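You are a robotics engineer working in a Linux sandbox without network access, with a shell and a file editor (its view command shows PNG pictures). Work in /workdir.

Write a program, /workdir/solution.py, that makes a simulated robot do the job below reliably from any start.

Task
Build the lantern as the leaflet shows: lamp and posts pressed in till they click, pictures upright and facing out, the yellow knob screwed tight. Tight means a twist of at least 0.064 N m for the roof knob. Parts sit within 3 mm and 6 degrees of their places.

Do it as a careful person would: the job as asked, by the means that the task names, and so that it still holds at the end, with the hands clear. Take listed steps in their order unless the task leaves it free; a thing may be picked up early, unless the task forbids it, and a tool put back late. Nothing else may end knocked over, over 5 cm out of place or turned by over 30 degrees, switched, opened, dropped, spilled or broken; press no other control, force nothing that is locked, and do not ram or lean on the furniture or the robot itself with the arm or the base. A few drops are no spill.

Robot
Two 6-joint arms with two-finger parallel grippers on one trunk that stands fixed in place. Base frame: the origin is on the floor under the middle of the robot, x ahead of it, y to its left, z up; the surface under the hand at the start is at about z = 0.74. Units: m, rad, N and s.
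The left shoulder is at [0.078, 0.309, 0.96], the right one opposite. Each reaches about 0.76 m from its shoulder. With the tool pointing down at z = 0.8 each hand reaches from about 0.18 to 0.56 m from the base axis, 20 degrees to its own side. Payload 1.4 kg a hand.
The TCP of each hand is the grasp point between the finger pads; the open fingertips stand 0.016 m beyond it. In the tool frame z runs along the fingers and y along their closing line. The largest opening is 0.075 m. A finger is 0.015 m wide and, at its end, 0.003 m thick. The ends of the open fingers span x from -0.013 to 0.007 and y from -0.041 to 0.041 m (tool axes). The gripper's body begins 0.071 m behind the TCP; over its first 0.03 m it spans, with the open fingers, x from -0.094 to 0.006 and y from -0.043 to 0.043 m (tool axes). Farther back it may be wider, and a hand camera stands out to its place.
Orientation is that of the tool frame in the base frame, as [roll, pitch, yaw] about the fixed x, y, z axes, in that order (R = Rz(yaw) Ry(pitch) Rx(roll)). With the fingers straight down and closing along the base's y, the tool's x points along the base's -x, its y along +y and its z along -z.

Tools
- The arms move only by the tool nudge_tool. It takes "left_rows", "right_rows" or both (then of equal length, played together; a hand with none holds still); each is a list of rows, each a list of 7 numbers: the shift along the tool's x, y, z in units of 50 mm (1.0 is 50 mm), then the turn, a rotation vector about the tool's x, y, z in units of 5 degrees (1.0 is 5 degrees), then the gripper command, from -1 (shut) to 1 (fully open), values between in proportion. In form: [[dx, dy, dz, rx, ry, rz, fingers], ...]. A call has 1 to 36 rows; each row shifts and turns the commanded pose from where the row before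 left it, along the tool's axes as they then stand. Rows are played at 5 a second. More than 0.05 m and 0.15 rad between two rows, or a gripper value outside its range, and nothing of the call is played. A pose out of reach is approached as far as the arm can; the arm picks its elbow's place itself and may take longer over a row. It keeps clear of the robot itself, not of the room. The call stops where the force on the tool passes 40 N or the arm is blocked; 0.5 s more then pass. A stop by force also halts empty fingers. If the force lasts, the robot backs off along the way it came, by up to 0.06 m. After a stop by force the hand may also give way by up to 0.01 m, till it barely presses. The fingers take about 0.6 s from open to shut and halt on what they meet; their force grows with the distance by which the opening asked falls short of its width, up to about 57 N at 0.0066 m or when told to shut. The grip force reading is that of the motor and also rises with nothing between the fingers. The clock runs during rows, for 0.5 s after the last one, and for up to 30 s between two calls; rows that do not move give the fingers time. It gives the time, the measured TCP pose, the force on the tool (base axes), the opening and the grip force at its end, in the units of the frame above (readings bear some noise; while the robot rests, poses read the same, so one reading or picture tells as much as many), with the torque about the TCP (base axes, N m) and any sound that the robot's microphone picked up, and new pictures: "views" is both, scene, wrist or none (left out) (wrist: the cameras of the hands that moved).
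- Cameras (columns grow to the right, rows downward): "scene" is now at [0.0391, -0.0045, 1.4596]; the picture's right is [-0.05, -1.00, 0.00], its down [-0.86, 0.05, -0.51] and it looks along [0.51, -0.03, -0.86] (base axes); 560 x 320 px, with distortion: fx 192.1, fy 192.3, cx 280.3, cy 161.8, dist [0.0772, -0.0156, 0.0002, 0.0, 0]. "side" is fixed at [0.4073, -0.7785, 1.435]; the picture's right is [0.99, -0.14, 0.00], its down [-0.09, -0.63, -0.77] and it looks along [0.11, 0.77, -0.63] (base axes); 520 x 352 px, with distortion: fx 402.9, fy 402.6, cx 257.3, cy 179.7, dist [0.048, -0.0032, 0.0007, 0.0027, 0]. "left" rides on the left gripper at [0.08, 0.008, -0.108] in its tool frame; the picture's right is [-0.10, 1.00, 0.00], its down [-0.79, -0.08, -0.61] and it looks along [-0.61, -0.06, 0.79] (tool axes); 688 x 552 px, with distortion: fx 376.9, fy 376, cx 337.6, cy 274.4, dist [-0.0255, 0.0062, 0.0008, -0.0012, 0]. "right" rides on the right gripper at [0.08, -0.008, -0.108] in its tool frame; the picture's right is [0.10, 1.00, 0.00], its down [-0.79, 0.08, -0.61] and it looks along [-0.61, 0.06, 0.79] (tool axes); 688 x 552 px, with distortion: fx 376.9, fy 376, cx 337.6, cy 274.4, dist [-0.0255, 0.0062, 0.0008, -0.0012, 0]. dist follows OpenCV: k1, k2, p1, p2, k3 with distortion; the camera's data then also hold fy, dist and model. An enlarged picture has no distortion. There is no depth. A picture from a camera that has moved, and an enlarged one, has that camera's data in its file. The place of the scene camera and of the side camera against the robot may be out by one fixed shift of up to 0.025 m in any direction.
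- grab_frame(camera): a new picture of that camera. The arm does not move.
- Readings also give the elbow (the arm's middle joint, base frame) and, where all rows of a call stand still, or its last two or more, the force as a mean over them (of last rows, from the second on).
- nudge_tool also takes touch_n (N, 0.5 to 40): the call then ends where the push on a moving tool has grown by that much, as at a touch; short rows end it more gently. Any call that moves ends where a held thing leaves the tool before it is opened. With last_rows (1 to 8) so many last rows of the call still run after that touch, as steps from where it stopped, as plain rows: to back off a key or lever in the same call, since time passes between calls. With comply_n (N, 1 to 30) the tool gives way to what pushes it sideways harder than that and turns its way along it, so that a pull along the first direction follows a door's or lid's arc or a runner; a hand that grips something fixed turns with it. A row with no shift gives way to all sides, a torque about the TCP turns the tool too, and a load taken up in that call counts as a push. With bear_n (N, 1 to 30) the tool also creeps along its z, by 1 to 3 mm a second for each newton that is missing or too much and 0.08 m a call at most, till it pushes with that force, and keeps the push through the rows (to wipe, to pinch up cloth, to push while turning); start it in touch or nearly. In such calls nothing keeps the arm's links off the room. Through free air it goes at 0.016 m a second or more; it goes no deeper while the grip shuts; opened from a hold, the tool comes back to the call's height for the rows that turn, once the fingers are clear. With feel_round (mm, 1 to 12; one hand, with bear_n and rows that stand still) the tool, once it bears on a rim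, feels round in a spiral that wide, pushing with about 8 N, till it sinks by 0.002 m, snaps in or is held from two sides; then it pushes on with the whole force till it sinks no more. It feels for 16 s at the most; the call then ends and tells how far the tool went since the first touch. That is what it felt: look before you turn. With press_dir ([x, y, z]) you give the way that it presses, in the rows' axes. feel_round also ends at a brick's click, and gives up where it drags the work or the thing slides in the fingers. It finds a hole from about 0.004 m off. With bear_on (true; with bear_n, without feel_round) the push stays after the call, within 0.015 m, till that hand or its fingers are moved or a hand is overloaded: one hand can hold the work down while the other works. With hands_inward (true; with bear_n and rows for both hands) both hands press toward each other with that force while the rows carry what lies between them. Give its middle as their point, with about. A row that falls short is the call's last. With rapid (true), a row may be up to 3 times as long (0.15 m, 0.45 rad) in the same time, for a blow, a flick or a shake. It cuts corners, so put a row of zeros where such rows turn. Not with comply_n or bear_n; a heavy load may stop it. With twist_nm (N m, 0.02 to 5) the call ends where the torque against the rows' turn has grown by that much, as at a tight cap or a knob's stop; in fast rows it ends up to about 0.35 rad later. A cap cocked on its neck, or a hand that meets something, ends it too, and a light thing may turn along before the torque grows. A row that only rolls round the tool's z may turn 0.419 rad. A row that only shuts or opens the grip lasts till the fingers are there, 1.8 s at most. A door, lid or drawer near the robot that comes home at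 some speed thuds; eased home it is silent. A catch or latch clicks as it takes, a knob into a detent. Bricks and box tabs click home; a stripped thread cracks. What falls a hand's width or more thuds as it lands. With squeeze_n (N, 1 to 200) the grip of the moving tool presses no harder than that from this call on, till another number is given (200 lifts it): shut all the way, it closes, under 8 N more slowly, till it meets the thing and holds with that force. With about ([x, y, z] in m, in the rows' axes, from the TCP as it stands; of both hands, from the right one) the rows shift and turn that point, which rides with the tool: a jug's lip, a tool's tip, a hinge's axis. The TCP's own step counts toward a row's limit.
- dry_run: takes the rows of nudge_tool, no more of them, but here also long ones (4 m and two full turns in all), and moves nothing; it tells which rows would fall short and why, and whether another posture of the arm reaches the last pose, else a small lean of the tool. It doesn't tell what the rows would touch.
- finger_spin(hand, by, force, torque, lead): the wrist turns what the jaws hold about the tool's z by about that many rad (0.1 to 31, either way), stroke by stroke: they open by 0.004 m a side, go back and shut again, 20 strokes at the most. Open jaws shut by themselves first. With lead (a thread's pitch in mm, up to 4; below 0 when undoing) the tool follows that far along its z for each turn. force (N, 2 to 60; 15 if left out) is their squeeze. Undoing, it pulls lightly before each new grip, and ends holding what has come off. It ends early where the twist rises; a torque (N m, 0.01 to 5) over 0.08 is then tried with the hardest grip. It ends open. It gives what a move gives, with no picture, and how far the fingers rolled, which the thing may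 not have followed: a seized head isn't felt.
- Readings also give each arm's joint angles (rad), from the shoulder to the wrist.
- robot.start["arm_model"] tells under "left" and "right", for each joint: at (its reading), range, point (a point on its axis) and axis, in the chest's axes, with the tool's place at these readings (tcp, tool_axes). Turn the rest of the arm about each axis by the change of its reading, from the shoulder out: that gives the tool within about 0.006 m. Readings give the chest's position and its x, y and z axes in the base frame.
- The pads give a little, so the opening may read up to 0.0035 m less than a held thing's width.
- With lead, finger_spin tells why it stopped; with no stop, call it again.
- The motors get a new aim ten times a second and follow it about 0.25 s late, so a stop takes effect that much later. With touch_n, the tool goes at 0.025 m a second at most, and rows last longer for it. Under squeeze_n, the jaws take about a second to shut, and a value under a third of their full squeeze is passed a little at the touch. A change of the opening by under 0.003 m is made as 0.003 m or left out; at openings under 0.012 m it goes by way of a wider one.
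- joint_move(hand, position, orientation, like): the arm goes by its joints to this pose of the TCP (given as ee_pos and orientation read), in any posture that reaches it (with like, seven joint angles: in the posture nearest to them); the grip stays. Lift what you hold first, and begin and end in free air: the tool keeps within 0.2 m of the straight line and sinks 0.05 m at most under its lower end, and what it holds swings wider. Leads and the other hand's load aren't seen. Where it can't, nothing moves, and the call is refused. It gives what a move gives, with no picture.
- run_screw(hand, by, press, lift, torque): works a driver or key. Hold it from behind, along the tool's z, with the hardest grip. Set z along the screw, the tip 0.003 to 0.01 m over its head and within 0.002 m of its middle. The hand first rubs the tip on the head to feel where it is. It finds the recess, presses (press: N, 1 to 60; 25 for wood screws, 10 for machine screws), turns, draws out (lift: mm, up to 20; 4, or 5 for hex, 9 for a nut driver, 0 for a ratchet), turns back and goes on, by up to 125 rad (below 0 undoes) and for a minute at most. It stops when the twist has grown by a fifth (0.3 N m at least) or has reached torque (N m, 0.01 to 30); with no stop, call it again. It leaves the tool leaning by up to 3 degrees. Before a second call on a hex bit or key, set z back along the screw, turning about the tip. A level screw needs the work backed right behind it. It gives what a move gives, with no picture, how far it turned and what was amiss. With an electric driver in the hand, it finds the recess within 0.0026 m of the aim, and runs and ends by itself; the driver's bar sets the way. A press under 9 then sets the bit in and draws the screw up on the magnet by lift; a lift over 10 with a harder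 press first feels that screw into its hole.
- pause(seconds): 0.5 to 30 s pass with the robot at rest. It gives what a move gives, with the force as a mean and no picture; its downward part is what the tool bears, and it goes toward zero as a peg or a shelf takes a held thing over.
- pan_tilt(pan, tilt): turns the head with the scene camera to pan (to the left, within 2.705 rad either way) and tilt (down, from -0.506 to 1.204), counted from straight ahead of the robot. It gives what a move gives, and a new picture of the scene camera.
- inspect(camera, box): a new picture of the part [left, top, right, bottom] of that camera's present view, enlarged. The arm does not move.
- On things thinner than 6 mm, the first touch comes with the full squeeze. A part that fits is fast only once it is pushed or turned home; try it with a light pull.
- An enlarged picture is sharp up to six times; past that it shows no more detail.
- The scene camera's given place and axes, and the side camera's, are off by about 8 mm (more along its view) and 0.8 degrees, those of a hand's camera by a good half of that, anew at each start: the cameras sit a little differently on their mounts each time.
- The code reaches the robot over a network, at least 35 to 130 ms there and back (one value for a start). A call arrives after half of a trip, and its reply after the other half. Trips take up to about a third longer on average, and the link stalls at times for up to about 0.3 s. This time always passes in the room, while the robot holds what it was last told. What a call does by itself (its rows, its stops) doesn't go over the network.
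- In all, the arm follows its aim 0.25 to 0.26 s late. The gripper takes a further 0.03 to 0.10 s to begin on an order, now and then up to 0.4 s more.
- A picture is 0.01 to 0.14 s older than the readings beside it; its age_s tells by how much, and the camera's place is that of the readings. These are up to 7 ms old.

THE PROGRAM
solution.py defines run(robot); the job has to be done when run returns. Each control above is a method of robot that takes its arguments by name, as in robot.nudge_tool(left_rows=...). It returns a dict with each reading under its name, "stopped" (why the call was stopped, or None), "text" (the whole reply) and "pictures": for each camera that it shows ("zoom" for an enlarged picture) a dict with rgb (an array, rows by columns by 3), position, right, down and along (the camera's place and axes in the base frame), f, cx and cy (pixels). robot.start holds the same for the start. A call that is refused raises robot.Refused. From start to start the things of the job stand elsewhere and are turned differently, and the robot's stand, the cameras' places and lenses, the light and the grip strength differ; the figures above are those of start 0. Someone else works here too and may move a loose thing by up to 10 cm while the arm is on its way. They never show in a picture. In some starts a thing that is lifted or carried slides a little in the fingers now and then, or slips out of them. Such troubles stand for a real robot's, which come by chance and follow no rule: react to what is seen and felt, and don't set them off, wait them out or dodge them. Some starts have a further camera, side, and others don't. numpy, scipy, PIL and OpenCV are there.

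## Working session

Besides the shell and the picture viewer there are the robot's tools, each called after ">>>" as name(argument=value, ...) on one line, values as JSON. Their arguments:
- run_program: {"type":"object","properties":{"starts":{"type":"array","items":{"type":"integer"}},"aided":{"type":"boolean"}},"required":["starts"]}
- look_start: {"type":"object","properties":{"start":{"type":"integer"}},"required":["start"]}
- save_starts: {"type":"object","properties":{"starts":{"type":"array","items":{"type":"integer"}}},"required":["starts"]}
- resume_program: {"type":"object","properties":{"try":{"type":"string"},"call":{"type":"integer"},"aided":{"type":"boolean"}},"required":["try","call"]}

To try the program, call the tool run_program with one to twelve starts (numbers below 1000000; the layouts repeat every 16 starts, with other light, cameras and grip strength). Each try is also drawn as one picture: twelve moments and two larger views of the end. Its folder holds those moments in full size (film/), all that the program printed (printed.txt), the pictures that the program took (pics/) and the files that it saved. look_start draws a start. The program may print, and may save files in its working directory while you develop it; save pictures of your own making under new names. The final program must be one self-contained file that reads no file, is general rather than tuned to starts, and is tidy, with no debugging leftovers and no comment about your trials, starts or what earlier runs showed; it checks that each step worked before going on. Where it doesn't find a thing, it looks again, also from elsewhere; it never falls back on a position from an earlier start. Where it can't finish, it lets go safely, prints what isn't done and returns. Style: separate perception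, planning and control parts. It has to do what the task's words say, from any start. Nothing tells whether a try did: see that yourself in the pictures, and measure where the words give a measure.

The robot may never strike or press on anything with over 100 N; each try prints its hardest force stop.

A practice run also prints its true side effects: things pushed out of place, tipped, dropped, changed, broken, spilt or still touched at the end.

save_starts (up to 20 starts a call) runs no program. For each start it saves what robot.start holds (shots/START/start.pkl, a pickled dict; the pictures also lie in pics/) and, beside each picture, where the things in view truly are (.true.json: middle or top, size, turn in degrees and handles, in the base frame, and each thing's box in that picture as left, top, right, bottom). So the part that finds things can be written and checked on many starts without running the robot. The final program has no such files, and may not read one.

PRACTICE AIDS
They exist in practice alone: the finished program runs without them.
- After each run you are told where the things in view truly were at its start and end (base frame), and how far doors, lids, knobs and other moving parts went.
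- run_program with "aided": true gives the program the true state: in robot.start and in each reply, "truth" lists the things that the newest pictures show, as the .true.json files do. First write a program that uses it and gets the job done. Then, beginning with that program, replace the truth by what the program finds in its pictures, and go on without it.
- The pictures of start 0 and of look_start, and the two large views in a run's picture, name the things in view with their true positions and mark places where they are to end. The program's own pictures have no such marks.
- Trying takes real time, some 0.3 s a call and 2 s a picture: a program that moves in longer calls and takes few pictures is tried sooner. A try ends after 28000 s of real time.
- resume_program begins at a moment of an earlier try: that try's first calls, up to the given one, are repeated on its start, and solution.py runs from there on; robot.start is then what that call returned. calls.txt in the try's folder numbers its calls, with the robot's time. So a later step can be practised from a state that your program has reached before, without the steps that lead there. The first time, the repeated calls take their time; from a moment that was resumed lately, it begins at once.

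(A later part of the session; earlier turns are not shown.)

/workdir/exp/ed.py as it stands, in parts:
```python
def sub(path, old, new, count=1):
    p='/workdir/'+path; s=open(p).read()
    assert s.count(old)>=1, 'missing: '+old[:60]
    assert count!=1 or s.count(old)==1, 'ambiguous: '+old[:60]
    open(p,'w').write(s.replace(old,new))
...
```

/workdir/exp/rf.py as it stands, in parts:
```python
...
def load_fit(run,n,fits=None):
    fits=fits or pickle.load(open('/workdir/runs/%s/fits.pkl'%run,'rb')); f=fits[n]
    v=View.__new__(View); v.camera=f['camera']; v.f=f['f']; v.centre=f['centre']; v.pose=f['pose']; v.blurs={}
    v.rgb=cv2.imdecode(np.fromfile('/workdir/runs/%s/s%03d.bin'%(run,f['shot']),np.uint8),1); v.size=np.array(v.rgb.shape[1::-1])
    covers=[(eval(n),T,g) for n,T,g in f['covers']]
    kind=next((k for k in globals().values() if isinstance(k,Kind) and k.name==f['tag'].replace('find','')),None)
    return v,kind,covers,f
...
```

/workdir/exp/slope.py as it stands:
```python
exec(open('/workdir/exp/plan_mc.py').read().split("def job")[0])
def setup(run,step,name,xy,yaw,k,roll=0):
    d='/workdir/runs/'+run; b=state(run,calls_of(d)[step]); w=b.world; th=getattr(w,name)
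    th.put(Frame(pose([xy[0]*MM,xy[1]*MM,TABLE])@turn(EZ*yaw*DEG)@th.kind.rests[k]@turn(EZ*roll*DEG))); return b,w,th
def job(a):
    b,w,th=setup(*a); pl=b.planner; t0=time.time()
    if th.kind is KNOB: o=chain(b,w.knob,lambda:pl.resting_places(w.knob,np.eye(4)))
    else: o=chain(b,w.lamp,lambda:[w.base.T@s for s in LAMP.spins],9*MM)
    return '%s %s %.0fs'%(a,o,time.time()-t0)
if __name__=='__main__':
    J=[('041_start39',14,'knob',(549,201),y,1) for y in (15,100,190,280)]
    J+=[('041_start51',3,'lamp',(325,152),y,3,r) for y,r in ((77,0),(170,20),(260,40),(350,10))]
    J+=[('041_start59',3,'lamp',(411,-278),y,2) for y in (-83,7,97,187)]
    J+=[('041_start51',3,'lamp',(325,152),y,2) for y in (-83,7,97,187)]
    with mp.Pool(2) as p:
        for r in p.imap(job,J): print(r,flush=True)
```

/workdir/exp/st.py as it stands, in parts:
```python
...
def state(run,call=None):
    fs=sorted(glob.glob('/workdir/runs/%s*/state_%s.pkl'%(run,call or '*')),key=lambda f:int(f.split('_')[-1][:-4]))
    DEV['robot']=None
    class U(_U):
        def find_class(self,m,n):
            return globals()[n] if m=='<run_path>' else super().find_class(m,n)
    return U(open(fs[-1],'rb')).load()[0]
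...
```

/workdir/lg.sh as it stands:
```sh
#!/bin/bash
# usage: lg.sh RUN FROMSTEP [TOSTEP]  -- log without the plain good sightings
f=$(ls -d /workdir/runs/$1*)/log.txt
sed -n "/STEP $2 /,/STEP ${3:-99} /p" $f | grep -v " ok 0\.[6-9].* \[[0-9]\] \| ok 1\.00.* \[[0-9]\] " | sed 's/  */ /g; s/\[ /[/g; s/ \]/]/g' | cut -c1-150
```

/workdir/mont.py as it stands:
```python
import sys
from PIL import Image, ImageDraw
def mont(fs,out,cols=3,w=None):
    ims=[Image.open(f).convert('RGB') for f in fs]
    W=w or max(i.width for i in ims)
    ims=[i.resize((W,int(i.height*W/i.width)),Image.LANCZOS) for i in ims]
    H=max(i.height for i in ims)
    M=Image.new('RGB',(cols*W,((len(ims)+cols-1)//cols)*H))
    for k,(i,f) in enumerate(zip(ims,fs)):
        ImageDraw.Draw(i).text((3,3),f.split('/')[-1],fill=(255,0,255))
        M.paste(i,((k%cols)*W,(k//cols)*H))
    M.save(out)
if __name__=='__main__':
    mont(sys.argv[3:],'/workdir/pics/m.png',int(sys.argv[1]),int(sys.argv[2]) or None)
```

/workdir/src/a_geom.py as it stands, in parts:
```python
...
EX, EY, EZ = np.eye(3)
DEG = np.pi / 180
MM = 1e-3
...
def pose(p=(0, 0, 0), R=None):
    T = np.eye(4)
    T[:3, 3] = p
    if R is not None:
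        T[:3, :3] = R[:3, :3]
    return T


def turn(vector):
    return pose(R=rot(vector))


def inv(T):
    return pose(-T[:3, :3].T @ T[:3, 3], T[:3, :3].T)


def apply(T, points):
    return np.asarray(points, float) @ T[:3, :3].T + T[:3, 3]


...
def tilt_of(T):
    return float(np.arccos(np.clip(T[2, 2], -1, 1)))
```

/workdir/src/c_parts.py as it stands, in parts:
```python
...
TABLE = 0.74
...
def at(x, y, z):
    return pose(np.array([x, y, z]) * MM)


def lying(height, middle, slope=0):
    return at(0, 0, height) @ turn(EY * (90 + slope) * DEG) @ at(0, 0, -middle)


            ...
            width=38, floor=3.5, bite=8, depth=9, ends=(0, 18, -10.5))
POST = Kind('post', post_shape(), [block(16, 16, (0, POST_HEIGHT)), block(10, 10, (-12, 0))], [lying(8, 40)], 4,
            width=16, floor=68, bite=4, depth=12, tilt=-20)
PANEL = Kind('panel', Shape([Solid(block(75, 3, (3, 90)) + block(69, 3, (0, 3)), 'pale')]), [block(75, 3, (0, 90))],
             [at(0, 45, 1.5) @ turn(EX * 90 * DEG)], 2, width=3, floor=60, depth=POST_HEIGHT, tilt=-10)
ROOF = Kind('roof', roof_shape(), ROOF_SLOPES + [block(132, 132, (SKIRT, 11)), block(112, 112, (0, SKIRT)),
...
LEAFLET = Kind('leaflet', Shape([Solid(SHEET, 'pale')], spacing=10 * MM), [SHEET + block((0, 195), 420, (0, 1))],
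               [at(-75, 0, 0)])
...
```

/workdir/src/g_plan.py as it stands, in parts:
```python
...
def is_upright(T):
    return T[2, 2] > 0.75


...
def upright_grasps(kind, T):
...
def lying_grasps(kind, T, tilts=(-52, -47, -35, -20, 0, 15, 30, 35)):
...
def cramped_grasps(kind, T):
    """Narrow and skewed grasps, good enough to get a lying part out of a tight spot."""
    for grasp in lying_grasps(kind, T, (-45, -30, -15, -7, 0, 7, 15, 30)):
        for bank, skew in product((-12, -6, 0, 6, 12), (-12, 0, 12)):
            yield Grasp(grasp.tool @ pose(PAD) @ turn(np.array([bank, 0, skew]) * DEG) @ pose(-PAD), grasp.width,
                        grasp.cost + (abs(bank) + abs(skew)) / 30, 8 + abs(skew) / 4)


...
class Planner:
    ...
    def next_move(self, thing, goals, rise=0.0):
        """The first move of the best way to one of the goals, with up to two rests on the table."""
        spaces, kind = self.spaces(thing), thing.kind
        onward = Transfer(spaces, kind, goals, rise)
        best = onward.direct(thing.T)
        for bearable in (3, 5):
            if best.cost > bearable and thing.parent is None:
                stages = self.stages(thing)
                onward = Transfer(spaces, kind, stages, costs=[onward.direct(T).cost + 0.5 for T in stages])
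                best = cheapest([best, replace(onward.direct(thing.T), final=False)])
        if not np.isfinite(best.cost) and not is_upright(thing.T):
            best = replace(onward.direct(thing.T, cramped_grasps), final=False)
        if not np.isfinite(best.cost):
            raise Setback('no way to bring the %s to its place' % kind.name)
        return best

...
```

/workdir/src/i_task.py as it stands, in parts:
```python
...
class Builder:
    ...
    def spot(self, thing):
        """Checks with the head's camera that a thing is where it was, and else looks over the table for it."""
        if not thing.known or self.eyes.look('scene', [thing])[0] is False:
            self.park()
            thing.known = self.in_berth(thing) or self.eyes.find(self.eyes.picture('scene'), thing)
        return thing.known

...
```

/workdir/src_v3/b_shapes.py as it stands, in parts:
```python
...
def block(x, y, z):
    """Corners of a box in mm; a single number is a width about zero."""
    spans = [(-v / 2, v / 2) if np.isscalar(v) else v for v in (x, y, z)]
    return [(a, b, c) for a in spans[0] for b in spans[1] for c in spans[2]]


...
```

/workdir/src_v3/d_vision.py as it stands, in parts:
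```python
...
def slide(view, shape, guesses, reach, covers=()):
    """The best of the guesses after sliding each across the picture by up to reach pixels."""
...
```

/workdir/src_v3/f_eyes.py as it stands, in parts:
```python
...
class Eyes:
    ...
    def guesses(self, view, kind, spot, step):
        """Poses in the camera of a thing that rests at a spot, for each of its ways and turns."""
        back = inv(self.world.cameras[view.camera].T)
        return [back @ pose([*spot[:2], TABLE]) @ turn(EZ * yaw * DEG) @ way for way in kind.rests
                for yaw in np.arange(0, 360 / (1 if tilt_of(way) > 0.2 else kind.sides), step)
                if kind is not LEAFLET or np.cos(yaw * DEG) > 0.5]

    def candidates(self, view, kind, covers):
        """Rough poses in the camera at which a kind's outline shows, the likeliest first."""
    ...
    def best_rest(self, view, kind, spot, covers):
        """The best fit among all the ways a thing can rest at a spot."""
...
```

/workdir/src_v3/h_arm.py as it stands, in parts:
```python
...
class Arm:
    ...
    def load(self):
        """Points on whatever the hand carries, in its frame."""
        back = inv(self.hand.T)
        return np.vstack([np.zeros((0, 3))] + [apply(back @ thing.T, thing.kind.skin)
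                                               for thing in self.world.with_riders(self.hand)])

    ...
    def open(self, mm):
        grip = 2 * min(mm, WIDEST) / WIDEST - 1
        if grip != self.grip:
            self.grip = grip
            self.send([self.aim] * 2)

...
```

View /workdir/pics/m.png

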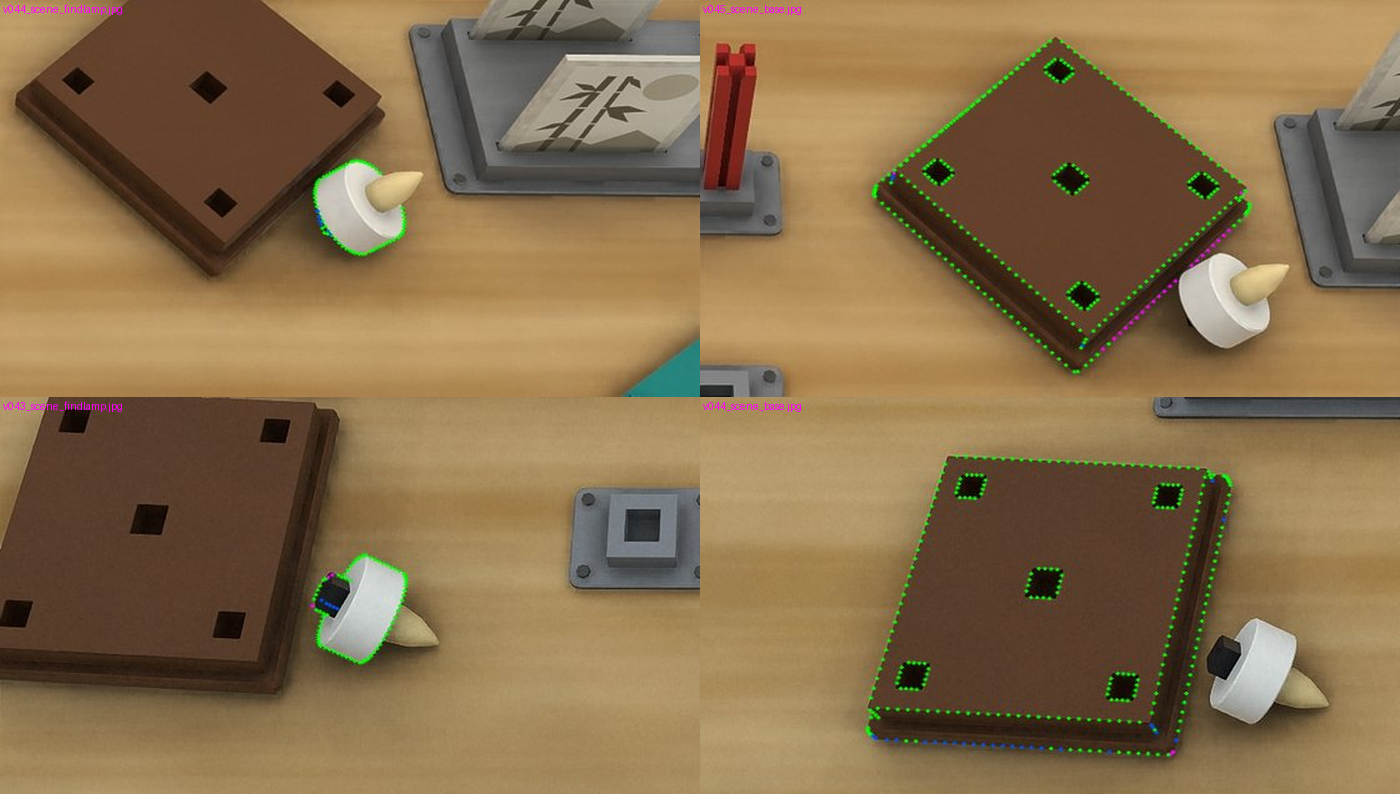

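```bash
cd /workdir && python - <<'EOF'
exec(open('/workdir/exp/ed.py').read())
sub('src/g_plan.py','''good enough to get a lying part out of a tight spot."""
    for grasp in lying_grasps(kind, T, (-45, -30, -15, -7, 0, 7, 15, 30)):''','''good enough to get a loose part out of a tight spot."""
    for grasp in upright_grasps(kind, T) if is_upright(T) else lying_grasps(kind, T, (-45, -30, -15, -7, 0, 7, 15, 30)):''')
sub('src/g_plan.py','''if not np.isfinite(best.cost) and not is_upright(thing.T):''','''if not np.isfinite(best.cost) and thing.parent is None:''')
EOF
sed -i 's/^    with mp.Pool(2)/    J=J[int(sys.argv[1]):int(sys.argv[2])] if len(sys.argv)>1 else J\n    with mp.Pool(2)/' exp/slope.py; python exp/slope.py 8 10; ./lg.sh 041_start48 5 | head -70; ./lg.sh 041_start58 5 | grep -A25 INJECTED | head -50
```

```text
('041_start59', 3, 'lamp', (411, -278), -83, 2) ['r3.5^', 'r0.7'] 30s
('041_start59', 3, 'lamp', (411, -278), 7, 2) ['r3.5^', 'r0.8'] 28s
[125] STEP 5 post 1 real 313s
[126] PLAN post from [526.8 45.3 797.9] left w16 c=0.7 tilt -30 yaw -0 -> [247.1 -37.2 766.] 0.1s
[132] settle [1.2 1.1] [0. -1.1 1.6] [-0.1 0. 0.]
[134] settle [0.9] [-0.1 -0.8 1.2] [-0.2 -0.1 -0.1]
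[137] closed 15.2 
[139] hold w 15.2 [0.2 -0. -0. -0.2 -0. 0.2] [True]
[141] watch [-1.8 4.3 27.4 0.5 0.1 0.6] aside 4.5
[143] settle [0.8 0.6] [-0.5 0.2 0.1] [0.3 -0.5 -0.6]
[144] watch [0.1 -0.5 15.6 0.5 0.2 -0.5] aside 0.4
[146] push 3 [-1. 0.5 -4.9]
[147] watch [-0.1 -0.2 3.6 0.4 0.1 -0.7] aside 0.2
[148] push 6 [-0.5 0.4 -2.8]
[149] push 12 [-0.5 1.5 -1.3]
[150] push 17 [-1.6 2.1 -1.3]
[151] >> nudge_tool ['heard: snap']
[151] push 22 [-2.8 2.7 -4.]
[155] left True True [-0. 0.2 0.3 -0.1 0.2 -0.6]
[155] STEP 6 post 2 real 402s
[156] PLAN post from [526.7 95.2 798.] left w16 c=0.5 tilt -20 yaw -0 -> [330.9 -36.6 765.9] 0.1s
[160] settle [1.2] [0.4 -0.8 -0.5] [-0.3 0.2 -0.]
[164] settle [0.5 1.8 1.1] [0.5 -0.9 1.5] [-0.3 -0.1 0.3]
[167] closed 15.2 
[169] hold w 15.2 [0.1 -0. -0. -0.1 -0.1 0.3] [True]
[171] watch [-0.4 0.5 27.2 0. -0.2 0.1] aside 0.5
[175] settle [1.3 1.4 1.2 0.6] [0.4 -0.5 0.4] [-0.1 -0.2 -0.]
[176] watch [0.6 0.1 15.4 0.1 -0.1 -0.] aside 0.7
[178] push 3 [-0.6 0.2 -5.9]
[179] watch [-0.1 -0.4 1.5 -0.1 0. 0.1] aside 0.4
[180] push 6 [-0.3 0.2 -0.8]
[181] push 12 [-0.4 0.6 -1.2]
[182] push 17 [-0.1 0.6 -1.]
[183] >> nudge_tool ['heard: snap']
[183] push 22 [-2.4 2.8 -3.3]
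[187] left True True [-0. -0.1 0.3 -0.1 0.1 0.2]
[187] STEP 7 post 3 real 484s
[188] PLAN post from [526.7 145.2 798.1] left w16 c=0.5 tilt -20 yaw -0 -> [247.8 -121.4 766.1] 0.1s
[192] settle [1.] [0.5 -0.5 0.5] [-0. -0.2 -0.1]
[195] settle [1. 0.6] [0.6 0.1 0.7] [-0. -0.1 0.4]
[198] closed 15.2 
[200] hold w 15.2 [0. 0.1 -0.1 0.2 -0.1 0.5] [True]
[202] watch [0.3 3.2 27.8 0.4 -0.3 0.2] aside 3.3
[204] settle [1.2 0.7] [-0.6 -0.3 -0.] [0.2 -0.4 -0.5]
[205] watch [0.2 -0.6 15. 0.4 0.2 -0.5] aside 0.5
[207] push 3 [-0.8 0.3 -6.6]
[208] watch [0. -0.2 1.2 0.2 0.5 -0.3] aside 0.2
[209] push 6 [-0.4 0.1 -0.9]
[210] >> nudge_tool ['heard: snap']
[210] push 12 [-1.1 0.6 -2.3]
[214] left True True [0.1 0.1 0. -0.1 0.2 -0.1]
[214] STEP 8 post 4 real 554s
[215] PLAN post from [526.6 195.2 798.2] left w16 c=0.5 tilt -20 yaw -0 -> [331.5 -120.5 766.] 0.1s
[219] settle [1.8] [-1.6 0.8 -0.2] [-0.2 0. 0.1]
[222] settle [1. 1.] [-0.3 -1. -0.9] [-0.2 0.2 0.]
[225] closed 15.2 
[227] hold w 15.2 [0.2 0. 0. -0.1 -0.1 0.2] [True]
[228] INJECTED DROP post [450.2 9.6 858.1]
[231] closed 0.0 
[231] SETBACK test drop of the post
[238] v104 find scene post 0.42/140 [493.9 11.4 746.4] yaw 92 tilt 90
[238] SEARCH post
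[249] v105 find left post 0.38/36 [623.6 -409.5 750.] yaw 92 tilt 90
[250] v106 find left post 0.39/36 [597.2 -346.9 749.2] yaw 62 tilt 90
[251] v107 find left post 0.37/35 [655.5 -468.5 748.8] yaw 93 tilt 90
[263] SETBACK the post is nowhere to be seen
[269] v108 find scene post 0.31/117 [496.5 13.5 747.9] yaw -87 tilt 89
[269] SEARCH post
[278] v109 find left post 0.33/36 [768.3 -671. 750.7] yaw -18 tilt 89
[279] v110 find left post 0.32/36 [726.5 -574.8 752.7] yaw 102 tilt 89
[280] v111 find left post 0.42/36 [595.3 -340.1 747.5] yaw 32 tilt 89
[292] SETBACK the post is nowhere to be seen
[181] INJECTED DROP post [427.9 14.6 863.1]
[184] closed 0.0 
[184] SETBACK test drop of the post
[191] v086 find scene post 0.42/98 [473.7 21.6 750.5] yaw -84 tilt 90
[191] SEARCH post
[202] v087 find left post 0.46/101 [459.6 -43.8 735.9] yaw -31 tilt 90
[203] v088 find left post 0.15/48 [428.2 12.6 754.5] yaw 170 tilt 92
[204] v089 find left post 0.53/102 [489.8 -105.2 754.] yaw 91 tilt 91
[208] v090 find right post 0.15/29 [437.5 47.9 749.1] yaw -46 tilt 92
[209] v091 find right post 0.11/41 [458.3 103.7 725.2] yaw -107 tilt 87
[215] v092 find right post 0.43/94 [429.4 39.5 757.9] yaw 179 tilt 90
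[216] v093 find right post 0.56/110 [434.7 278.1 755.2] yaw 30 tilt 90
[217] v094 find right post 0.54/102 [432.9 180.9 749.4] yaw -0 tilt 90
[223] v095 find left post 0.64/149 [448.9 -31.8 752.4] yaw 100 tilt 90
[224] v096 find left post 0.18/53 [428.4 16. 763.3] yaw -154 tilt 91
[225] v097 find left post 0.64/131 [490.6 -89.3 746.5] yaw 112 tilt 91
[231] v102 scene post NOT SEEN 0.06/27 [] [-8. 25.5 2.4] [1.7 0.3 0.4]
[233] v103 find scene post 0.43/164 [473.8 14.1 749.3] yaw 89 tilt 90
[233] SEARCH post
[242] v104 find left post 0.21/54 [458. -43.7 730.4] yaw 95 tilt 94
[243] v105 find left post 0.17/49 [428.6 12.6 754.] yaw 167 tilt 92
[244] v106 find left post 0.14/45 [486.2 -101.2 746.5] yaw 100 tilt 92
[248] v107 find right post 0.14/27 [460.7 113.9 752.9] yaw -1 tilt 90
[249] v108 find right post 0.09/39 [436.1 51.9 737.5] yaw -99 tilt 92
[254] v109 find right post 0.43/89 [428.7 37.3 759.9] yaw 178 tilt 90
[255] v110 find right post 0.60/118 [431.8 287.3 755.3] yaw 21 tilt 90
```

```bash
cd /workdir && python mont.py 2 700 runs/041_start48/v104* runs/041_start58/v086* runs/041_start58/v088* runs/041_start58/v095*; ./lg.sh 041_start39 5 9 | grep -A70 INJECTED | head -110
```

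```text
[195] INJECTED DROP post [353.5 27.9 856.8]
[198] closed 0.0 
[198] SETBACK test drop of the post
[205] v080 find scene post 0.38/82 [360.5 27.2 746.6] yaw -89 tilt 90
[205] SEARCH post
[218] v081 find left post 0.53/104 [460.1 51.2 737.8] yaw 68 tilt 90
[219] v082 find left post 0.61/128 [413.6 40.3 743.7] yaw 94 tilt 90
[220] v083 find left post 0.36/88 [355.9 26.8 755.1] yaw 99 tilt 90
[224] v086 scene roof ok 0.82/266 [11] [-0. 3. -0.9] [-0.1 -0.1 -0.1]
[226] v088 scene post NOT SEEN 0.20/77 [] [-0.7 -1.5 -0.2] [-0.1 0.1 0.1]
[228] v089 find scene post 0.26/70 [399.5 25. 748.2] yaw -99 tilt 90
[228] SEARCH post
[239] v090 find left post 0.55/110 [459. 50.9 737.6] yaw 68 tilt 90
[240] v091 find left post 0.60/129 [401.4 37.4 743.6] yaw 107 tilt 90
[241] v092 find left post 0.39/95 [359.4 27.5 755.] yaw 100 tilt 90
[242] PLAN post from [398.9 36.2 747.9] left w16 c=2.0 tilt -0 yaw 13 -> [319.1 351. 747.9] STAGE 2.2s
[245] v093 left post NOT SEEN 0.05/21 [] [2.3 -1.7 0.] [-0.2 -0.3 0.1]
[246] v094 left post NOT SEEN 0.02/7 [] [-0.5 1.5 -0.1] [-0.1 -0. -0.6]
[246] SETBACK the post is not where it was
[252] v095 find scene post 0.26/81 [398.7 25. 749.6] yaw -94 tilt 90
[252] SEARCH post
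[264] v096 find left post 0.59/126 [409.9 39.7 748.2] yaw 70 tilt 90
[265] v097 find left post 0.54/106 [461.3 52.3 737.5] yaw 106 tilt 90
[266] v098 find left post 0.36/86 [354.5 26.2 756.] yaw 94 tilt 90
[272] v103 scene post NOT SEEN 0.15/79 [] [0.8 0.3 0.1] [-0.1 -0. -0.2]
[274] v104 find scene post 0.25/72 [398.9 24.9 749.] yaw -96 tilt 90
[274] SEARCH post
[285] v105 find left post 0.59/132 [402.2 37.5 742.4] yaw 160 tilt 91
[286] v106 find left post 0.39/91 [357.1 26.5 758.8] yaw 99 tilt 90
[287] v107 find left post 0.54/103 [458. 51. 738.1] yaw 119 tilt 90
[288] PLAN post from [398.9 36. 747.9] left w16 c=2.1 tilt -20 yaw 14 -> [319.4 351.1 748.3] STAGE 2.4s
[291] v108 left post NOT SEEN 0.42/70 [] [-1.9 -1.2 0.3] [-0.1 1.3 -1.3]
[292] v109 left post NOT SEEN 0.39/72 [] [-1.9 -1.2 3.3] [0.2 0.4 -1.3]
[292] SETBACK the post is not where it was
[298] v110 find scene post 0.31/66 [387.9 24.9 748.6] yaw 51 tilt 90
[298] SEARCH post
[310] v111 find left post 0.61/124 [407.4 41.5 744.6] yaw 60 tilt 91
[311] v112 find left post 0.55/105 [462.7 57.9 736.7] yaw 104 tilt 90
[312] v113 find left post 0.42/101 [364. 28.7 757.6] yaw 99 tilt 90
[318] v118 scene post NOT SEEN 0.14/80 [] [-0.1 -5.2 -0.] [-0.3 -0. 0.9]
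[320] v119 find scene post 0.30/62 [396.3 24.6 746.6] yaw 83 tilt 90
[320] SEARCH post
[331] v120 find left post 0.61/126 [410.5 42.4 745.9] yaw 177 tilt 89
[332] v121 find left post 0.56/107 [461.1 57.4 736.4] yaw 140 tilt 90
[333] v122 find left post 0.43/101 [363.8 28.5 758.9] yaw 100 tilt 90
[334] PLAN post from [409.6 42.1 748.] right w16 c=0.8 tilt -35 yaw 16 -> [321.6 -112.9 766.] 0.1s
[337] v123 right post NOT SEEN 0.00/0 [] [0. 0. 0.] [0. 0. 0.]
[338] v124 right post NOT SEEN 0.00/0 [] [0. 0. 0.] [0. 0. 0.]
[338] SETBACK the post is not where it was
[344] v125 find scene post 0.97/259 [287.4 44.2 752.9] yaw -134 tilt 89
[349] PLAN post from [289.2 44.4 748.] left w16 c=1.9 tilt 15 yaw 8 -> [304.7 429.6 747.9] STAGE 2.7s
[354] settle [2.8 1.8] [-1.8 -0.4 0.6] [0.1 0.4 -0.1]
[356] settle [0.2] [-0. 0.2 -0.] [-0.2 0. 0.2]
[359] closed 15.2 
[361] hold w 15.2 [0.8 0. 0.2 0.1 -0.2 0.1] [True]
[363] hold w 15.2 [0.1 0. -0.1 -0. -0.1 -0.] [True]
[364] settle [0.5] [0.4 -1.4 2.3] [0.1 -0.1 -0.6]
[373] PLAN post from [311.2 389.1 748.4] left w16 c=0.6 tilt 30 yaw -83 -> [321.3 -113.5 766.] 0.1s
[378] settle [1.] [-0.7 0.5 -0.5] [-0. 0.1 -0.1]
[381] settle [1.3 0.9] [0.9 -0. 0.2] [-0. 0. -0.2]
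[384] closed 15.2 
[386] hold w 15.2 [0.3 0. 0.2 0.3 0.3 0.] [True]
[390] watch [-1.5 2.6 27.4 0.3 0.1 0.4] aside 2.7
[394] settle [1. 1.3 1.1 0.1] [0.1 0.1 0.5] [0.4 -0.3 0.]
[396] watch [-0.1 -0.1 15.4 0.3 0.4 0.] aside 0.2
[398] push 3 [-1.4 1.1 -4.9]
[399] watch [-0. -0.5 4.4 0.6 0.4 -0.2] aside 0.4
[403] left True False [0. 0.1 2.6 0. 1.2 -0.3]
[403] PLAN post from [321.6 -114.3 808.5] right w16 c=0.3 tilt -21 yaw 90 -> [321.5 -113.4 768.5] 0.1s
[408] settle [2.1] [0.5 -0.5 1.3] [-0.1 -0.2 -0.4]
[410] settle [1.] [-0.2 -1. -0.3] [-0.1 -0.1 0.2]
```

View /workdir/pics/m.png

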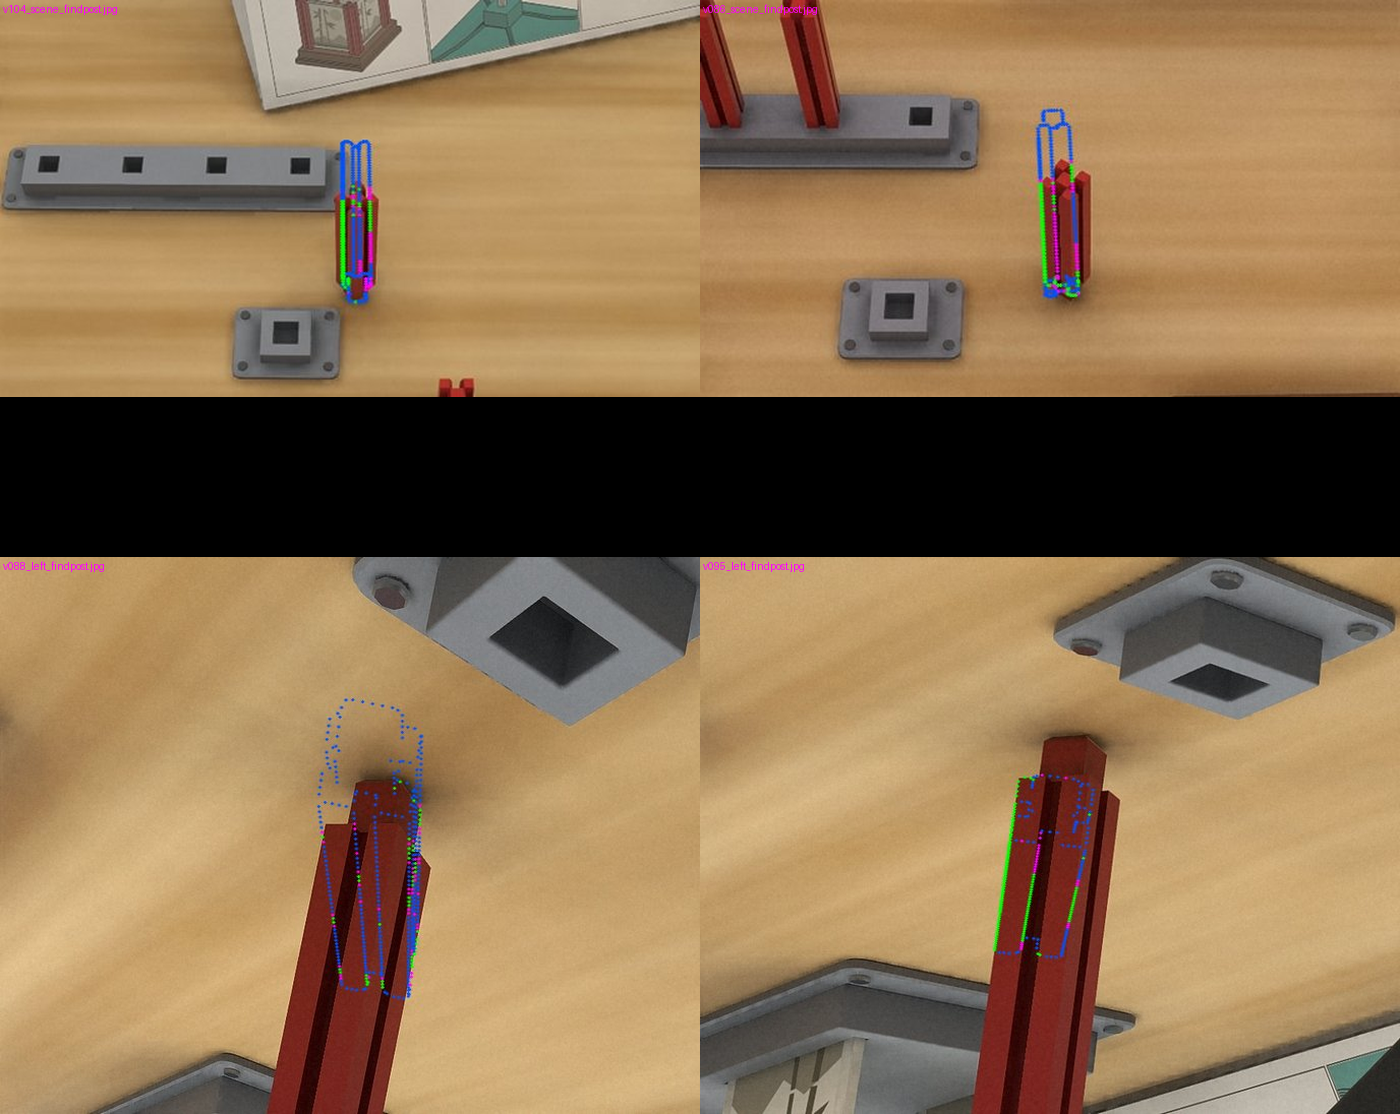

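```bash
cd /workdir && cat src/d_vision.py; cat exp/rf.py exp/lampr.py
```

```text
# ---------------------------------------------------------------- perception: pictures

def ramp(v, zero, one):
    return np.clip((v - zero) / (one - zero), 0, 1)


def likeness(rgb, paint):
    """How much each colour looks like the paint, from 0 to 1."""
    r, g, b = (rgb[..., k] + 1.5 for k in range(3))
    if paint == 'red':
        plain = ramp(g / r - 0.6 * np.clip((b - g) / r + 0.1, 0, 0.4), 0.48, 0.36)
        shiny = ramp(g / r, 0.78, 0.68) * ramp((g - b) / np.maximum(r - b, 1), 0.28, 0.15)
        return np.maximum(plain, 0.3 * shiny) * ramp(r, 10, 22) * ramp(b / r, 1.1, 0.9)
    if paint in ('brown', 'hole'):
        plain = ramp(g / r, 0.74, 0.66) * ramp(b / g, 0.35, 0.5)
        shiny = ramp(g / r, 0.94, 0.88) * ramp(b / g, 0.62, 0.7) * ramp(r, 205, 175)
        return np.maximum(plain, 0.3 * shiny) * ramp(g / r, 0.38, 0.48) * ramp(b / g, 1.05, 0.92)
    if paint == 'yellow':
        return ramp(b / g, 0.52, 0.38) * ramp(g / r, 0.55, 0.66) * ramp(g / r, 1.1, 0.98)
    if paint == 'teal':
        return ramp(r / g, 0.8, 0.55) * ramp(b / g, 0.55, 0.7) * ramp(b / g, 1.3, 1.15)
    if paint == 'wood':
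        return ramp(b / r, 0.68, 0.62) * ramp(b / r, 0.3, 0.38) * ramp(g / r, 0.6, 0.68) * ramp(r, 60, 90)
    if paint == 'pale':
        return ramp(b / r, 0.64, 0.76) * ramp(r, 70, 100)
    if paint == 'grey':
        return ramp(b / r, 0.72, 0.88) * ramp(b / r, 1.45, 1.3) * ramp(r, 30, 50)
    if paint == 'dark':
        return ramp(r, 115, 85) * ramp(b / r, 0.48, 0.6) * ramp(g / r, 0.66, 0.74) * ramp(g / r, 1.7, 1.4)
    return ramp(np.maximum(r, g), 150, 50)


class View:
    """A picture without distortion, and its camera's pose as read."""

    def __init__(self, camera, picture):
        self.camera = camera
        rgb = np.asarray(picture['rgb'], np.uint8)
        self.f, self.centre = picture['f'], np.array([picture['cx'], picture['cy']]) - 0.5
        self.size = np.array(rgb.shape[1::-1])
        if 'dist' in picture:
            lens, ideal = ([[self.f, 0, self.centre[0]], [0, fy, self.centre[1]], [0, 0, 1]]
                           for fy in (picture['fy'], self.f))
            maps = cv2.initUndistortRectifyMap(np.array(lens), np.array(picture['dist'], float), None,
                                               np.array(ideal), rgb.shape[1::-1], cv2.CV_32FC1)
            rgb = cv2.remap(rgb, *maps, cv2.INTER_CUBIC, borderMode=cv2.BORDER_REPLICATE)
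        self.rgb = rgb
        axes = np.array([picture['right'], picture['down'], picture['along']]).T
        self.pose = pose(picture['position'], Rotation.from_matrix(axes).as_matrix())
        self.blurs = {}

    def blurred(self, sigma):
        key = round(np.log2(sigma) * 2) / 2
        if key not in self.blurs:
            self.blurs[key] = cv2.GaussianBlur(self.rgb.astype(np.float32), (0, 0), 2 ** key)
        return self.blurs[key]

    def project(self, points):
        points = np.asarray(points)
        return self.f * points[..., :2] / np.maximum(points[..., 2:], 1e-3) + self.centre

    def rays(self, pixels):
        flat = (np.asarray(pixels, float) - self.centre) / self.f
        return np.concatenate([flat, np.ones_like(flat[..., :1])], -1)

    def holds(self, pixels, margin=3):
        return ((pixels > margin) & (pixels < self.size - 1 - margin)).all(-1)

    def colours(self, pixels, sigma=0.7):
        at = np.asarray(pixels, np.float32).reshape(len(pixels), -1, 2)
        values = cv2.remap(self.blurred(sigma), at[..., 0], at[..., 1], cv2.INTER_LINEAR,
                           borderMode=cv2.BORDER_REPLICATE)
        return values.reshape(np.shape(pixels)[:-1] + (3,))


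# ---------------------------------------------------------------- perception: fitting shapes to edges

class EdgeMatch:
    """A shape's visible edge samples, each paired with an edge in the picture."""

    def __init__(self, view, shape, T, reach, covers=(), fine=False):
        index, outline = shape.visible_edges(T)
        points = apply(T, shape.points[index])
        keep = view.holds(view.project(points)) & (points[:, 2] > 0.02) & (outline | fine)
        for other, place, grow in covers:
            keep[keep] = ~other.hides(place, points[keep], grow)
        index, outline, points = index[keep], outline[keep], points[keep]
        self.view, self.local, self.outline = view, shape.points[index], outline
        self.paints = shape.paints[index]
        self.weight = np.zeros(len(index))
        self.normal = self.found = np.zeros((len(index), 2))
        if len(index):
            pixels = view.project(points)
            along = unit(view.project(points + 1e-4 * shape.tangents[index] @ T[:3, :3].T) - pixels)
            outward = (shape.first + shape.second)[index]
            outward = np.where((self.paints == 'hole')[:, None], shape.second[index], outward)
            outward = view.project(points + 1e-4 * outward @ T[:3, :3].T) - pixels
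            normal = along[:, ::-1] * (1, -1)
            self.normal = normal * np.where((normal * outward).sum(1) < 0, -1, 1)[:, None]
            self.found = pixels + self.normal * (self.search(pixels, along, reach, fine)[:, None] if reach else 0)

    def search(self, pixels, along, reach, fine):
        """Offset of the likeliest colour step along each normal; sets the weights."""
        step = max(1.0, reach / 12)
        half = int(np.ceil(reach / step)) + 3
        offsets = np.arange(-half, half + 1) * step
        line = pixels[:, None] + offsets[None, :, None] * self.normal[:, None]
        colour = sum(self.view.colours(line + s * step * along[:, None], 0.7 * step) for s in (-1.5, 0, 1.5)) / 3
        slope = np.linalg.norm(colour[:, 2:] - colour[:, :-2], axis=2)
        before, here, after = slope[:, 1:-3], slope[:, 2:-2], slope[:, 3:-1]
        inner, outer = colour[:, 1:-5], colour[:, 5:-1]
        score = np.zeros_like(here)
        for paint in set(self.paints):
            rows = self.paints == paint
            a, b = likeness(inner[rows], paint), likeness(outer[rows], paint)
            if paint == 'hole':
                score[rows] = (0.3 + 0.7 * a) * ramp(outer[rows][..., 0] / (inner[rows][..., 0] + 1), 0.85, 0.6)
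            elif paint == 'black':
                darker = ramp(inner[rows][..., 0] / (outer[rows][..., 0] + 1), 0.92, 0.75)
                score[rows] = ramp(a, 0, 0.3) * darker * self.outline[rows, None]
            else:
                alike = 0.3 if fine or paint == 'pale' else 0.0
                score[rows] = np.where(self.outline[rows, None], a * (1 - (1 - alike) * b), 0.6 * np.sqrt(a * b))
        score *= ramp(here, 2.5, 12) * here / (here + 8) * ((here >= before) & (here > after))
        best = (score * np.exp(-0.7 * (offsets[3:-3] / reach) ** 2)).argmax(1)
        pick = np.arange(len(best)), best
        self.weight = np.where(score[pick] > 0.06, score[pick], 0) * np.where(self.paints == 'hole', 3, 1)
        bend = np.minimum(before[pick] - 2 * here[pick] + after[pick], -1e-6)
        return offsets[3:-3][best] + step * np.clip(0.5 * (before[pick] - after[pick]) / bend, -0.5, 0.5)

    def errors(self, T):
        """Distances in pixels from the found edges, and their slopes for a twist of the shape."""
        points = apply(T, self.local)
        error = ((self.view.project(points) - self.found) * self.normal).sum(1)
        depth = points[:, 2:]
        g = np.c_[self.normal, -(self.normal * points[:, :2] / depth).sum(1)] * self.view.f / depth @ T[:3, :3]
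        return error, np.c_[g, np.cross(self.local, g)]


class Fit:
    """Pose of a shape in a camera's frame, refined from a guess with the given covariance."""

    def __init__(self, view, shape, guess, covariance, reach, covers=(), start=None):
        prior = np.linalg.inv(covariance)
        T = guess if start is None else start
        grain = max(1.0, shape.roughness * view.f / apply(T, shape.middle)[2])
        reaches = [max(reach / grain, 3.0)]
        while reaches[-1] > 3.0:
            reaches.append(max(3.0, reaches[-1] * 0.6))
        for radius in np.array(reaches + [2.0]) * grain:
            match = EdgeMatch(view, shape, T, radius, covers, fine=radius < 5 * grain)
            for scale in np.array([1.0, 0.7, 0.45, 0.3]) * radius:
                error, J = match.errors(T)
                weight = match.weight / (1 + (error / scale) ** 2) ** 2 / max(grain, radius / 3) ** 2
                pull = J.T @ (weight * error) + prior @ twist(inv(guess) @ T)
                T = T @ untwist(-np.linalg.solve((J.T * weight) @ J + prior, pull))
        error, J = match.errors(T)
        # Blur and rounded edges shift a whole outline in or out, so that much is left open.
        swell = weight * match.outline
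        slack = 1 / (swell.sum() + 1 / (0.3 + 0.06 * MM * view.f / T[2, 3]) ** 2)
        self.information = (J.T * weight) @ J - np.outer(J.T @ swell, J.T @ swell) * slack
        self.slope = J.T @ (weight * error) - J.T @ swell * (swell @ error) * slack
        self.pose, self.match = T, match
        self.agree = (match.weight > 0) & (abs(error) < 1.2 * grain)
        self.count = int(self.agree.sum())
        self.score = self.count - 0.3 * np.sum(match.outline & ~self.agree)
        rim = match.outline & ~shape.hides(T, 2 * apply(T, match.local), -0.1 * MM)
        self.share = self.agree[rim].sum() / max(1, rim.sum())
        self.merit = self.share * (match.outline.sum() / max(1, shape.visible_edges(T)[1].sum())) ** 0.4


def in_line(shape, T, other, place, slack):
    """Whether two shapes can overlap as the camera sees them."""
    a, b = apply(T, shape.middle), apply(place, other.middle)
    if norm(b) < 1.2 * other.radius:
        return True
    return norm(unit(a) - unit(b)) < 1.2 * ((shape.radius + slack) / norm(a) + other.radius / norm(b))


def slide(view, shape, guesses, reach, covers=()):
    """The best of the guesses after sliding each across the picture by up to reach pixels."""
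    size = shape.radius / guesses[0][2, 3] * view.f
    step = float(np.clip(min(reach / 14, size / 12), 1, 8))
    colour = cv2.resize(view.rgb.astype(np.float32), None, fx=1 / step, fy=1 / step, interpolation=cv2.INTER_AREA)
    n = int(np.ceil(reach / step))
    maps = {}
    for paint in set(shape.paints):
        value = likeness(colour, paint)
        if paint == 'hole':
            value = 2.5 * np.clip(colour[..., 0], 20, 70) / 50
        maps[paint] = np.pad(cv2.GaussianBlur(value.astype(np.float32), (0, 0), 0.8), n + 3, 'edge')
    dy, dx = np.mgrid[-n:n + 1, -n:n + 1]
    best = (-1.0, guesses[0])
    whole = shape.visible_edges(guesses[0])[1].sum()
    for T in guesses:
        match = EdgeMatch(view, shape, T, 0, covers)
        pixels = (match.found + 0.5) / step - 0.5
        score = np.zeros(dx.shape, np.float32)
        for sign in (1, -1):
            for (x, y), paint in zip((pixels - sign * 1.5 * match.normal + 3).round().astype(int), match.paints):
                score += sign * maps[paint][y:y + 2 * n + 1, x:x + 2 * n + 1]
        score *= np.exp(-0.25 * (dx * dx + dy * dy) / n ** 2) / (len(pixels) + 0.5 * whole)
        k = np.unravel_index(score.argmax(), score.shape)
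        if score[k] > best[0]:
            depth = apply(T, shape.middle)[2]
            best = (float(score[k]), pose(np.array([dx[k], dy[k], 0]) * step * depth / view.f) @ T)
    return best
# offline re-fitting of saved fits
exec(open('/workdir/exp/lib.py').read())
def load_fit(run,n,fits=None):
    fits=fits or pickle.load(open('/workdir/runs/%s/fits.pkl'%run,'rb')); f=fits[n]
    v=View.__new__(View); v.camera=f['camera']; v.f=f['f']; v.centre=f['centre']; v.pose=f['pose']; v.blurs={}
    v.rgb=cv2.imdecode(np.fromfile('/workdir/runs/%s/s%03d.bin'%(run,f['shot']),np.uint8),1); v.size=np.array(v.rgb.shape[1::-1])
    covers=[(eval(n),T,g) for n,T,g in f['covers']]
    kind=next((k for k in globals().values() if isinstance(k,Kind) and k.name==f['tag'].replace('find','')),None)
    return v,kind,covers,f
def refit(run,ns=None,show=False,cols=3,w=460):
    fits=pickle.load(open('/workdir/runs/%s/fits.pkl'%run,'rb')); ims=[]
    for n in ns or fits:
        if 'guess' not in fits[n] or fits[n]['tag']=='fingers': continue
        v,k,cv,f=load_fit(run,n,fits)
        fit=Eyes.fit(None,v,k.shape,f['guess'],f['cov'],cv)
        R=(v.pose@fit.pose)[:3,:3]; d=twist(inv(f['result'])@fit.pose)
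        print(n,v.camera,k.name,'%.2f/%d'%(fit.share,fit.count),R@d[:3]/MM,R@d[3:]/DEG)
        ims.append(draw(v,[(fit.match,fit.pose)]))
    if show: sheet(ims,cols,w)
exec(open('/workdir/exp/st.py').read())
exec(open('/workdir/exp/rf.py').read().replace("exec(open('/workdir/exp/lib.py').read())",''))
import os
def _save(*a): return ''
def say(*a): pass
for d in sorted(glob.glob('/workdir/runs/03[89]_*')):
    run=os.path.basename(d); fits=pickle.load(open(d+'/fits.pkl','rb'))
    c={int(l.split()[2]):int(l[1:l.index(']')]) for l in open(d+'/log.txt') if 'STEP' in l}
    b=state(run,c[1])
    ns=[n for n in fits if fits[n]['tag']=='findlamp'][:1]+([116,133] if run=='039_start28' else [])
    for n in ns:
        v,k,cv,f=load_fit(run,n,fits); b.world.cameras['scene'].local=f['cam']; t=time.time()
        fit=b.eyes.best_rest(v,k,f['spot'],cv)
        print(run,n,'%.2f %.2f'%(fit.share,fit.merit),'tilt %.0f'%(tilt_of(f['cam']@fit.pose)/DEG),'axis change %.0f'%(tilt_of(inv(f['result'])@fit.pose)/DEG),'%.1fs'%(time.time()-t))
```

```bash
cd /workdir && python - <<'EOF'
exec(open('/workdir/exp/ed.py').read())
sub('src/f_eyes.py','''        """Poses in the camera of a thing that rests at a spot, for each of its ways and turns."""
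        back = inv(self.world.cameras[view.camera].T)
        return [back @ pose([*spot[:2], TABLE]) @ turn(EZ * yaw * DEG) @ way for way in kind.rests
                for yaw in np.arange(0, 360 / (1 if tilt_of(way) > 0.2 else kind.sides), step)
                if kind is not LEAFLET or np.cos(yaw * DEG) > 0.5]
''','''        """Poses in the camera of a resting thing with its middle in line with a spot, for all its ways and turns."""
        eye, guesses = self.world.cameras[view.camera].T, []
        ray = spot - eye[:3, 3]
        for way in kind.rests:
            middle = spot + ray * (TABLE + apply(way, kind.shape.middle)[2] - spot[2]) / ray[2]
            guesses += [inv(eye) @ pose([*middle[:2], TABLE]) @ turn(EZ * yaw * DEG) @ way
                        for yaw in np.arange(0, 360 / (1 if tilt_of(way) > 0.2 else kind.sides), step)
                        if kind is not LEAFLET or np.cos(yaw * DEG) > 0.5]
        return guesses
''')
sub('src/c_parts.py','''block(10, 10, (-12, 0))], [lying(8, 40)], 4,
            width=16,''','''block(10, 10, (-12, 0))],
            [lying(8, 40), at(0, 0, 12)], 4, width=16,''')
sub('src/c_parts.py','''[at(0, 45, 1.5) @ turn(EX * 90 * DEG)], 2''','''[at(0, 45, 1.5) @ turn(EX * 90 * DEG), np.eye(4)], 2''')
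EOF
cat > exp/postr.py <<'EOF'
exec(open('/workdir/exp/st.py').read())
exec(open('/workdir/exp/rf.py').read().replace("exec(open('/workdir/exp/lib.py').read())",''))
import os
def _save(*a): return ''
for run,ns in (('041_start48',[104,108]),('041_start58',[86,103,88,95]),('041_start39',[80,89,125])):
    d='/workdir/runs/'+run; fits=pickle.load(open(d+'/fits.pkl','rb')); b=state(run)
    for n in ns:
        v,k,cv,f=load_fit(run,n,fits); c=b.world.cameras[v.camera]; c.parent=None; c.local=f['cam']
        for T in b.eyes.candidates(v,k,cv)[:1]:
            fit=b.eyes.best_rest(v,k,apply(c.T@T,k.shape.middle),cv)
EOF
python exp/postr.py; python exp/lint.py x
```

```text
     find scene post 0.97/375 [449.3  11.3 791.2] yaw 42 tilt 1
     find scene post 0.99/393 [449.3  11.3 791.3] yaw 42 tilt 1
     find scene post 0.98/424 [426.3  16.6 790.8] yaw 55 tilt 1
     find scene post 0.98/424 [426.3  16.5 790.8] yaw 55 tilt 1
     find left post 0.94/231 [425.9  17.3 792.6] yaw 55 tilt 1
     find left post 0.95/314 [425.6  18.7 792.1] yaw 55 tilt 0
     find scene post 0.96/396 [352.7  28.8 790.7] yaw 40 tilt 1
     find scene post 0.60/159 [357.5  26.4 791.7] yaw 78 tilt 1
     find scene post 0.60/146 [286.4  44.1 789. ] yaw 7 tilt 1
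unused ['__getattr__', '__matmul__', 'persistent_id', 'persistent_load', '__reduce__', '__post_init__'] long [2395, 2401, 2405, 2406, 2415, 2418, 2428, 2437, 2443, 2444, 2454, 2459, 2477, 2480, 2499, 2507, 2508]
```

```bash
cd /workdir && cat > exp/postr2.py <<'EOF'
exec(open('/workdir/exp/postr.py').read().split('for run,ns')[0])
for run,ns in (('041_start39',[89,125]),):
    d='/workdir/runs/'+run; fits=pickle.load(open(d+'/fits.pkl','rb')); b=state(run)
    for n in ns:
        v,k,cv,f=load_fit(run,n,fits); c=b.world.cameras[v.camera]; c.parent=None; c.local=f['cam']
        print(n,f['spot']/MM)
        b.eyes.best_rest(v,k,f['spot'],cv)
        for T in b.eyes.candidates(v,k,cv)[:3]:
            print('cand',apply(c.T@T,k.shape.middle)/MM,tilt_of(c.T@T)/DEG)
        gs=b.eyes.guesses(v,k,f['spot'],15); sc=v.f/gs[0][2,3]
        print([(round(slide(v,k.shape,[g],(10*MM+.15*k.shape.radius)*sc,cv)[0],2),round(tilt_of(c.T@g)/DEG)) for g in gs])
EOF
python exp/postr2.py; python mont.py 2 700 runs/041_start39/v089* runs/041_start39/v125*
```

```text
89 [398.6  27.1 759.3]
     find scene post 0.59/154 [361.8  26.6 783.2] yaw 77 tilt 1
cand [357.   26.2 788.6] 0.0
[(0.12, 90), (0.09, 90), (0.06, 90), (0.05, 90), (0.03, 90), (0.03, 90), (0.03, 90), (0.02, 90), (0.02, 90), (0.02, 90), (0.04, 90), (0.07, 90), (0.11, 90), (0.08, 90), (0.07, 90), (0.04, 90), (0.03, 90), (0.03, 90), (0.03, 90), (0.02, 90), (0.03, 90), (0.03, 90), (0.04, 90), (0.08, 90), (0.12, 0), (0.1, 0), (0.14, 0), (0.15, 0), (0.19, 0), (0.15, 0)]
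125 [276.2  45.3 746.2]
     find scene post 0.69/167 [273.5  42.4 792.4] yaw 7 tilt 2
cand [282.8  43.2 798.8] 0.0
[(0.16, 90), (0.15, 90), (0.05, 90), (0.03, 90), (0.02, 90), (0.01, 90), (0.0, 90), (0.0, 90), (0.01, 90), (0.02, 90), (0.03, 90), (0.05, 90), (0.16, 90), (0.16, 90), (0.05, 90), (0.03, 90), (0.02, 90), (0.01, 90), (0.0, 90), (0.01, 90), (0.01, 90), (0.02, 90), (0.02, 90), (0.04, 90), (0.3, 0), (0.31, 0), (0.2, 0), (0.23, 0), (0.24, 0), (0.19, 0)]
```

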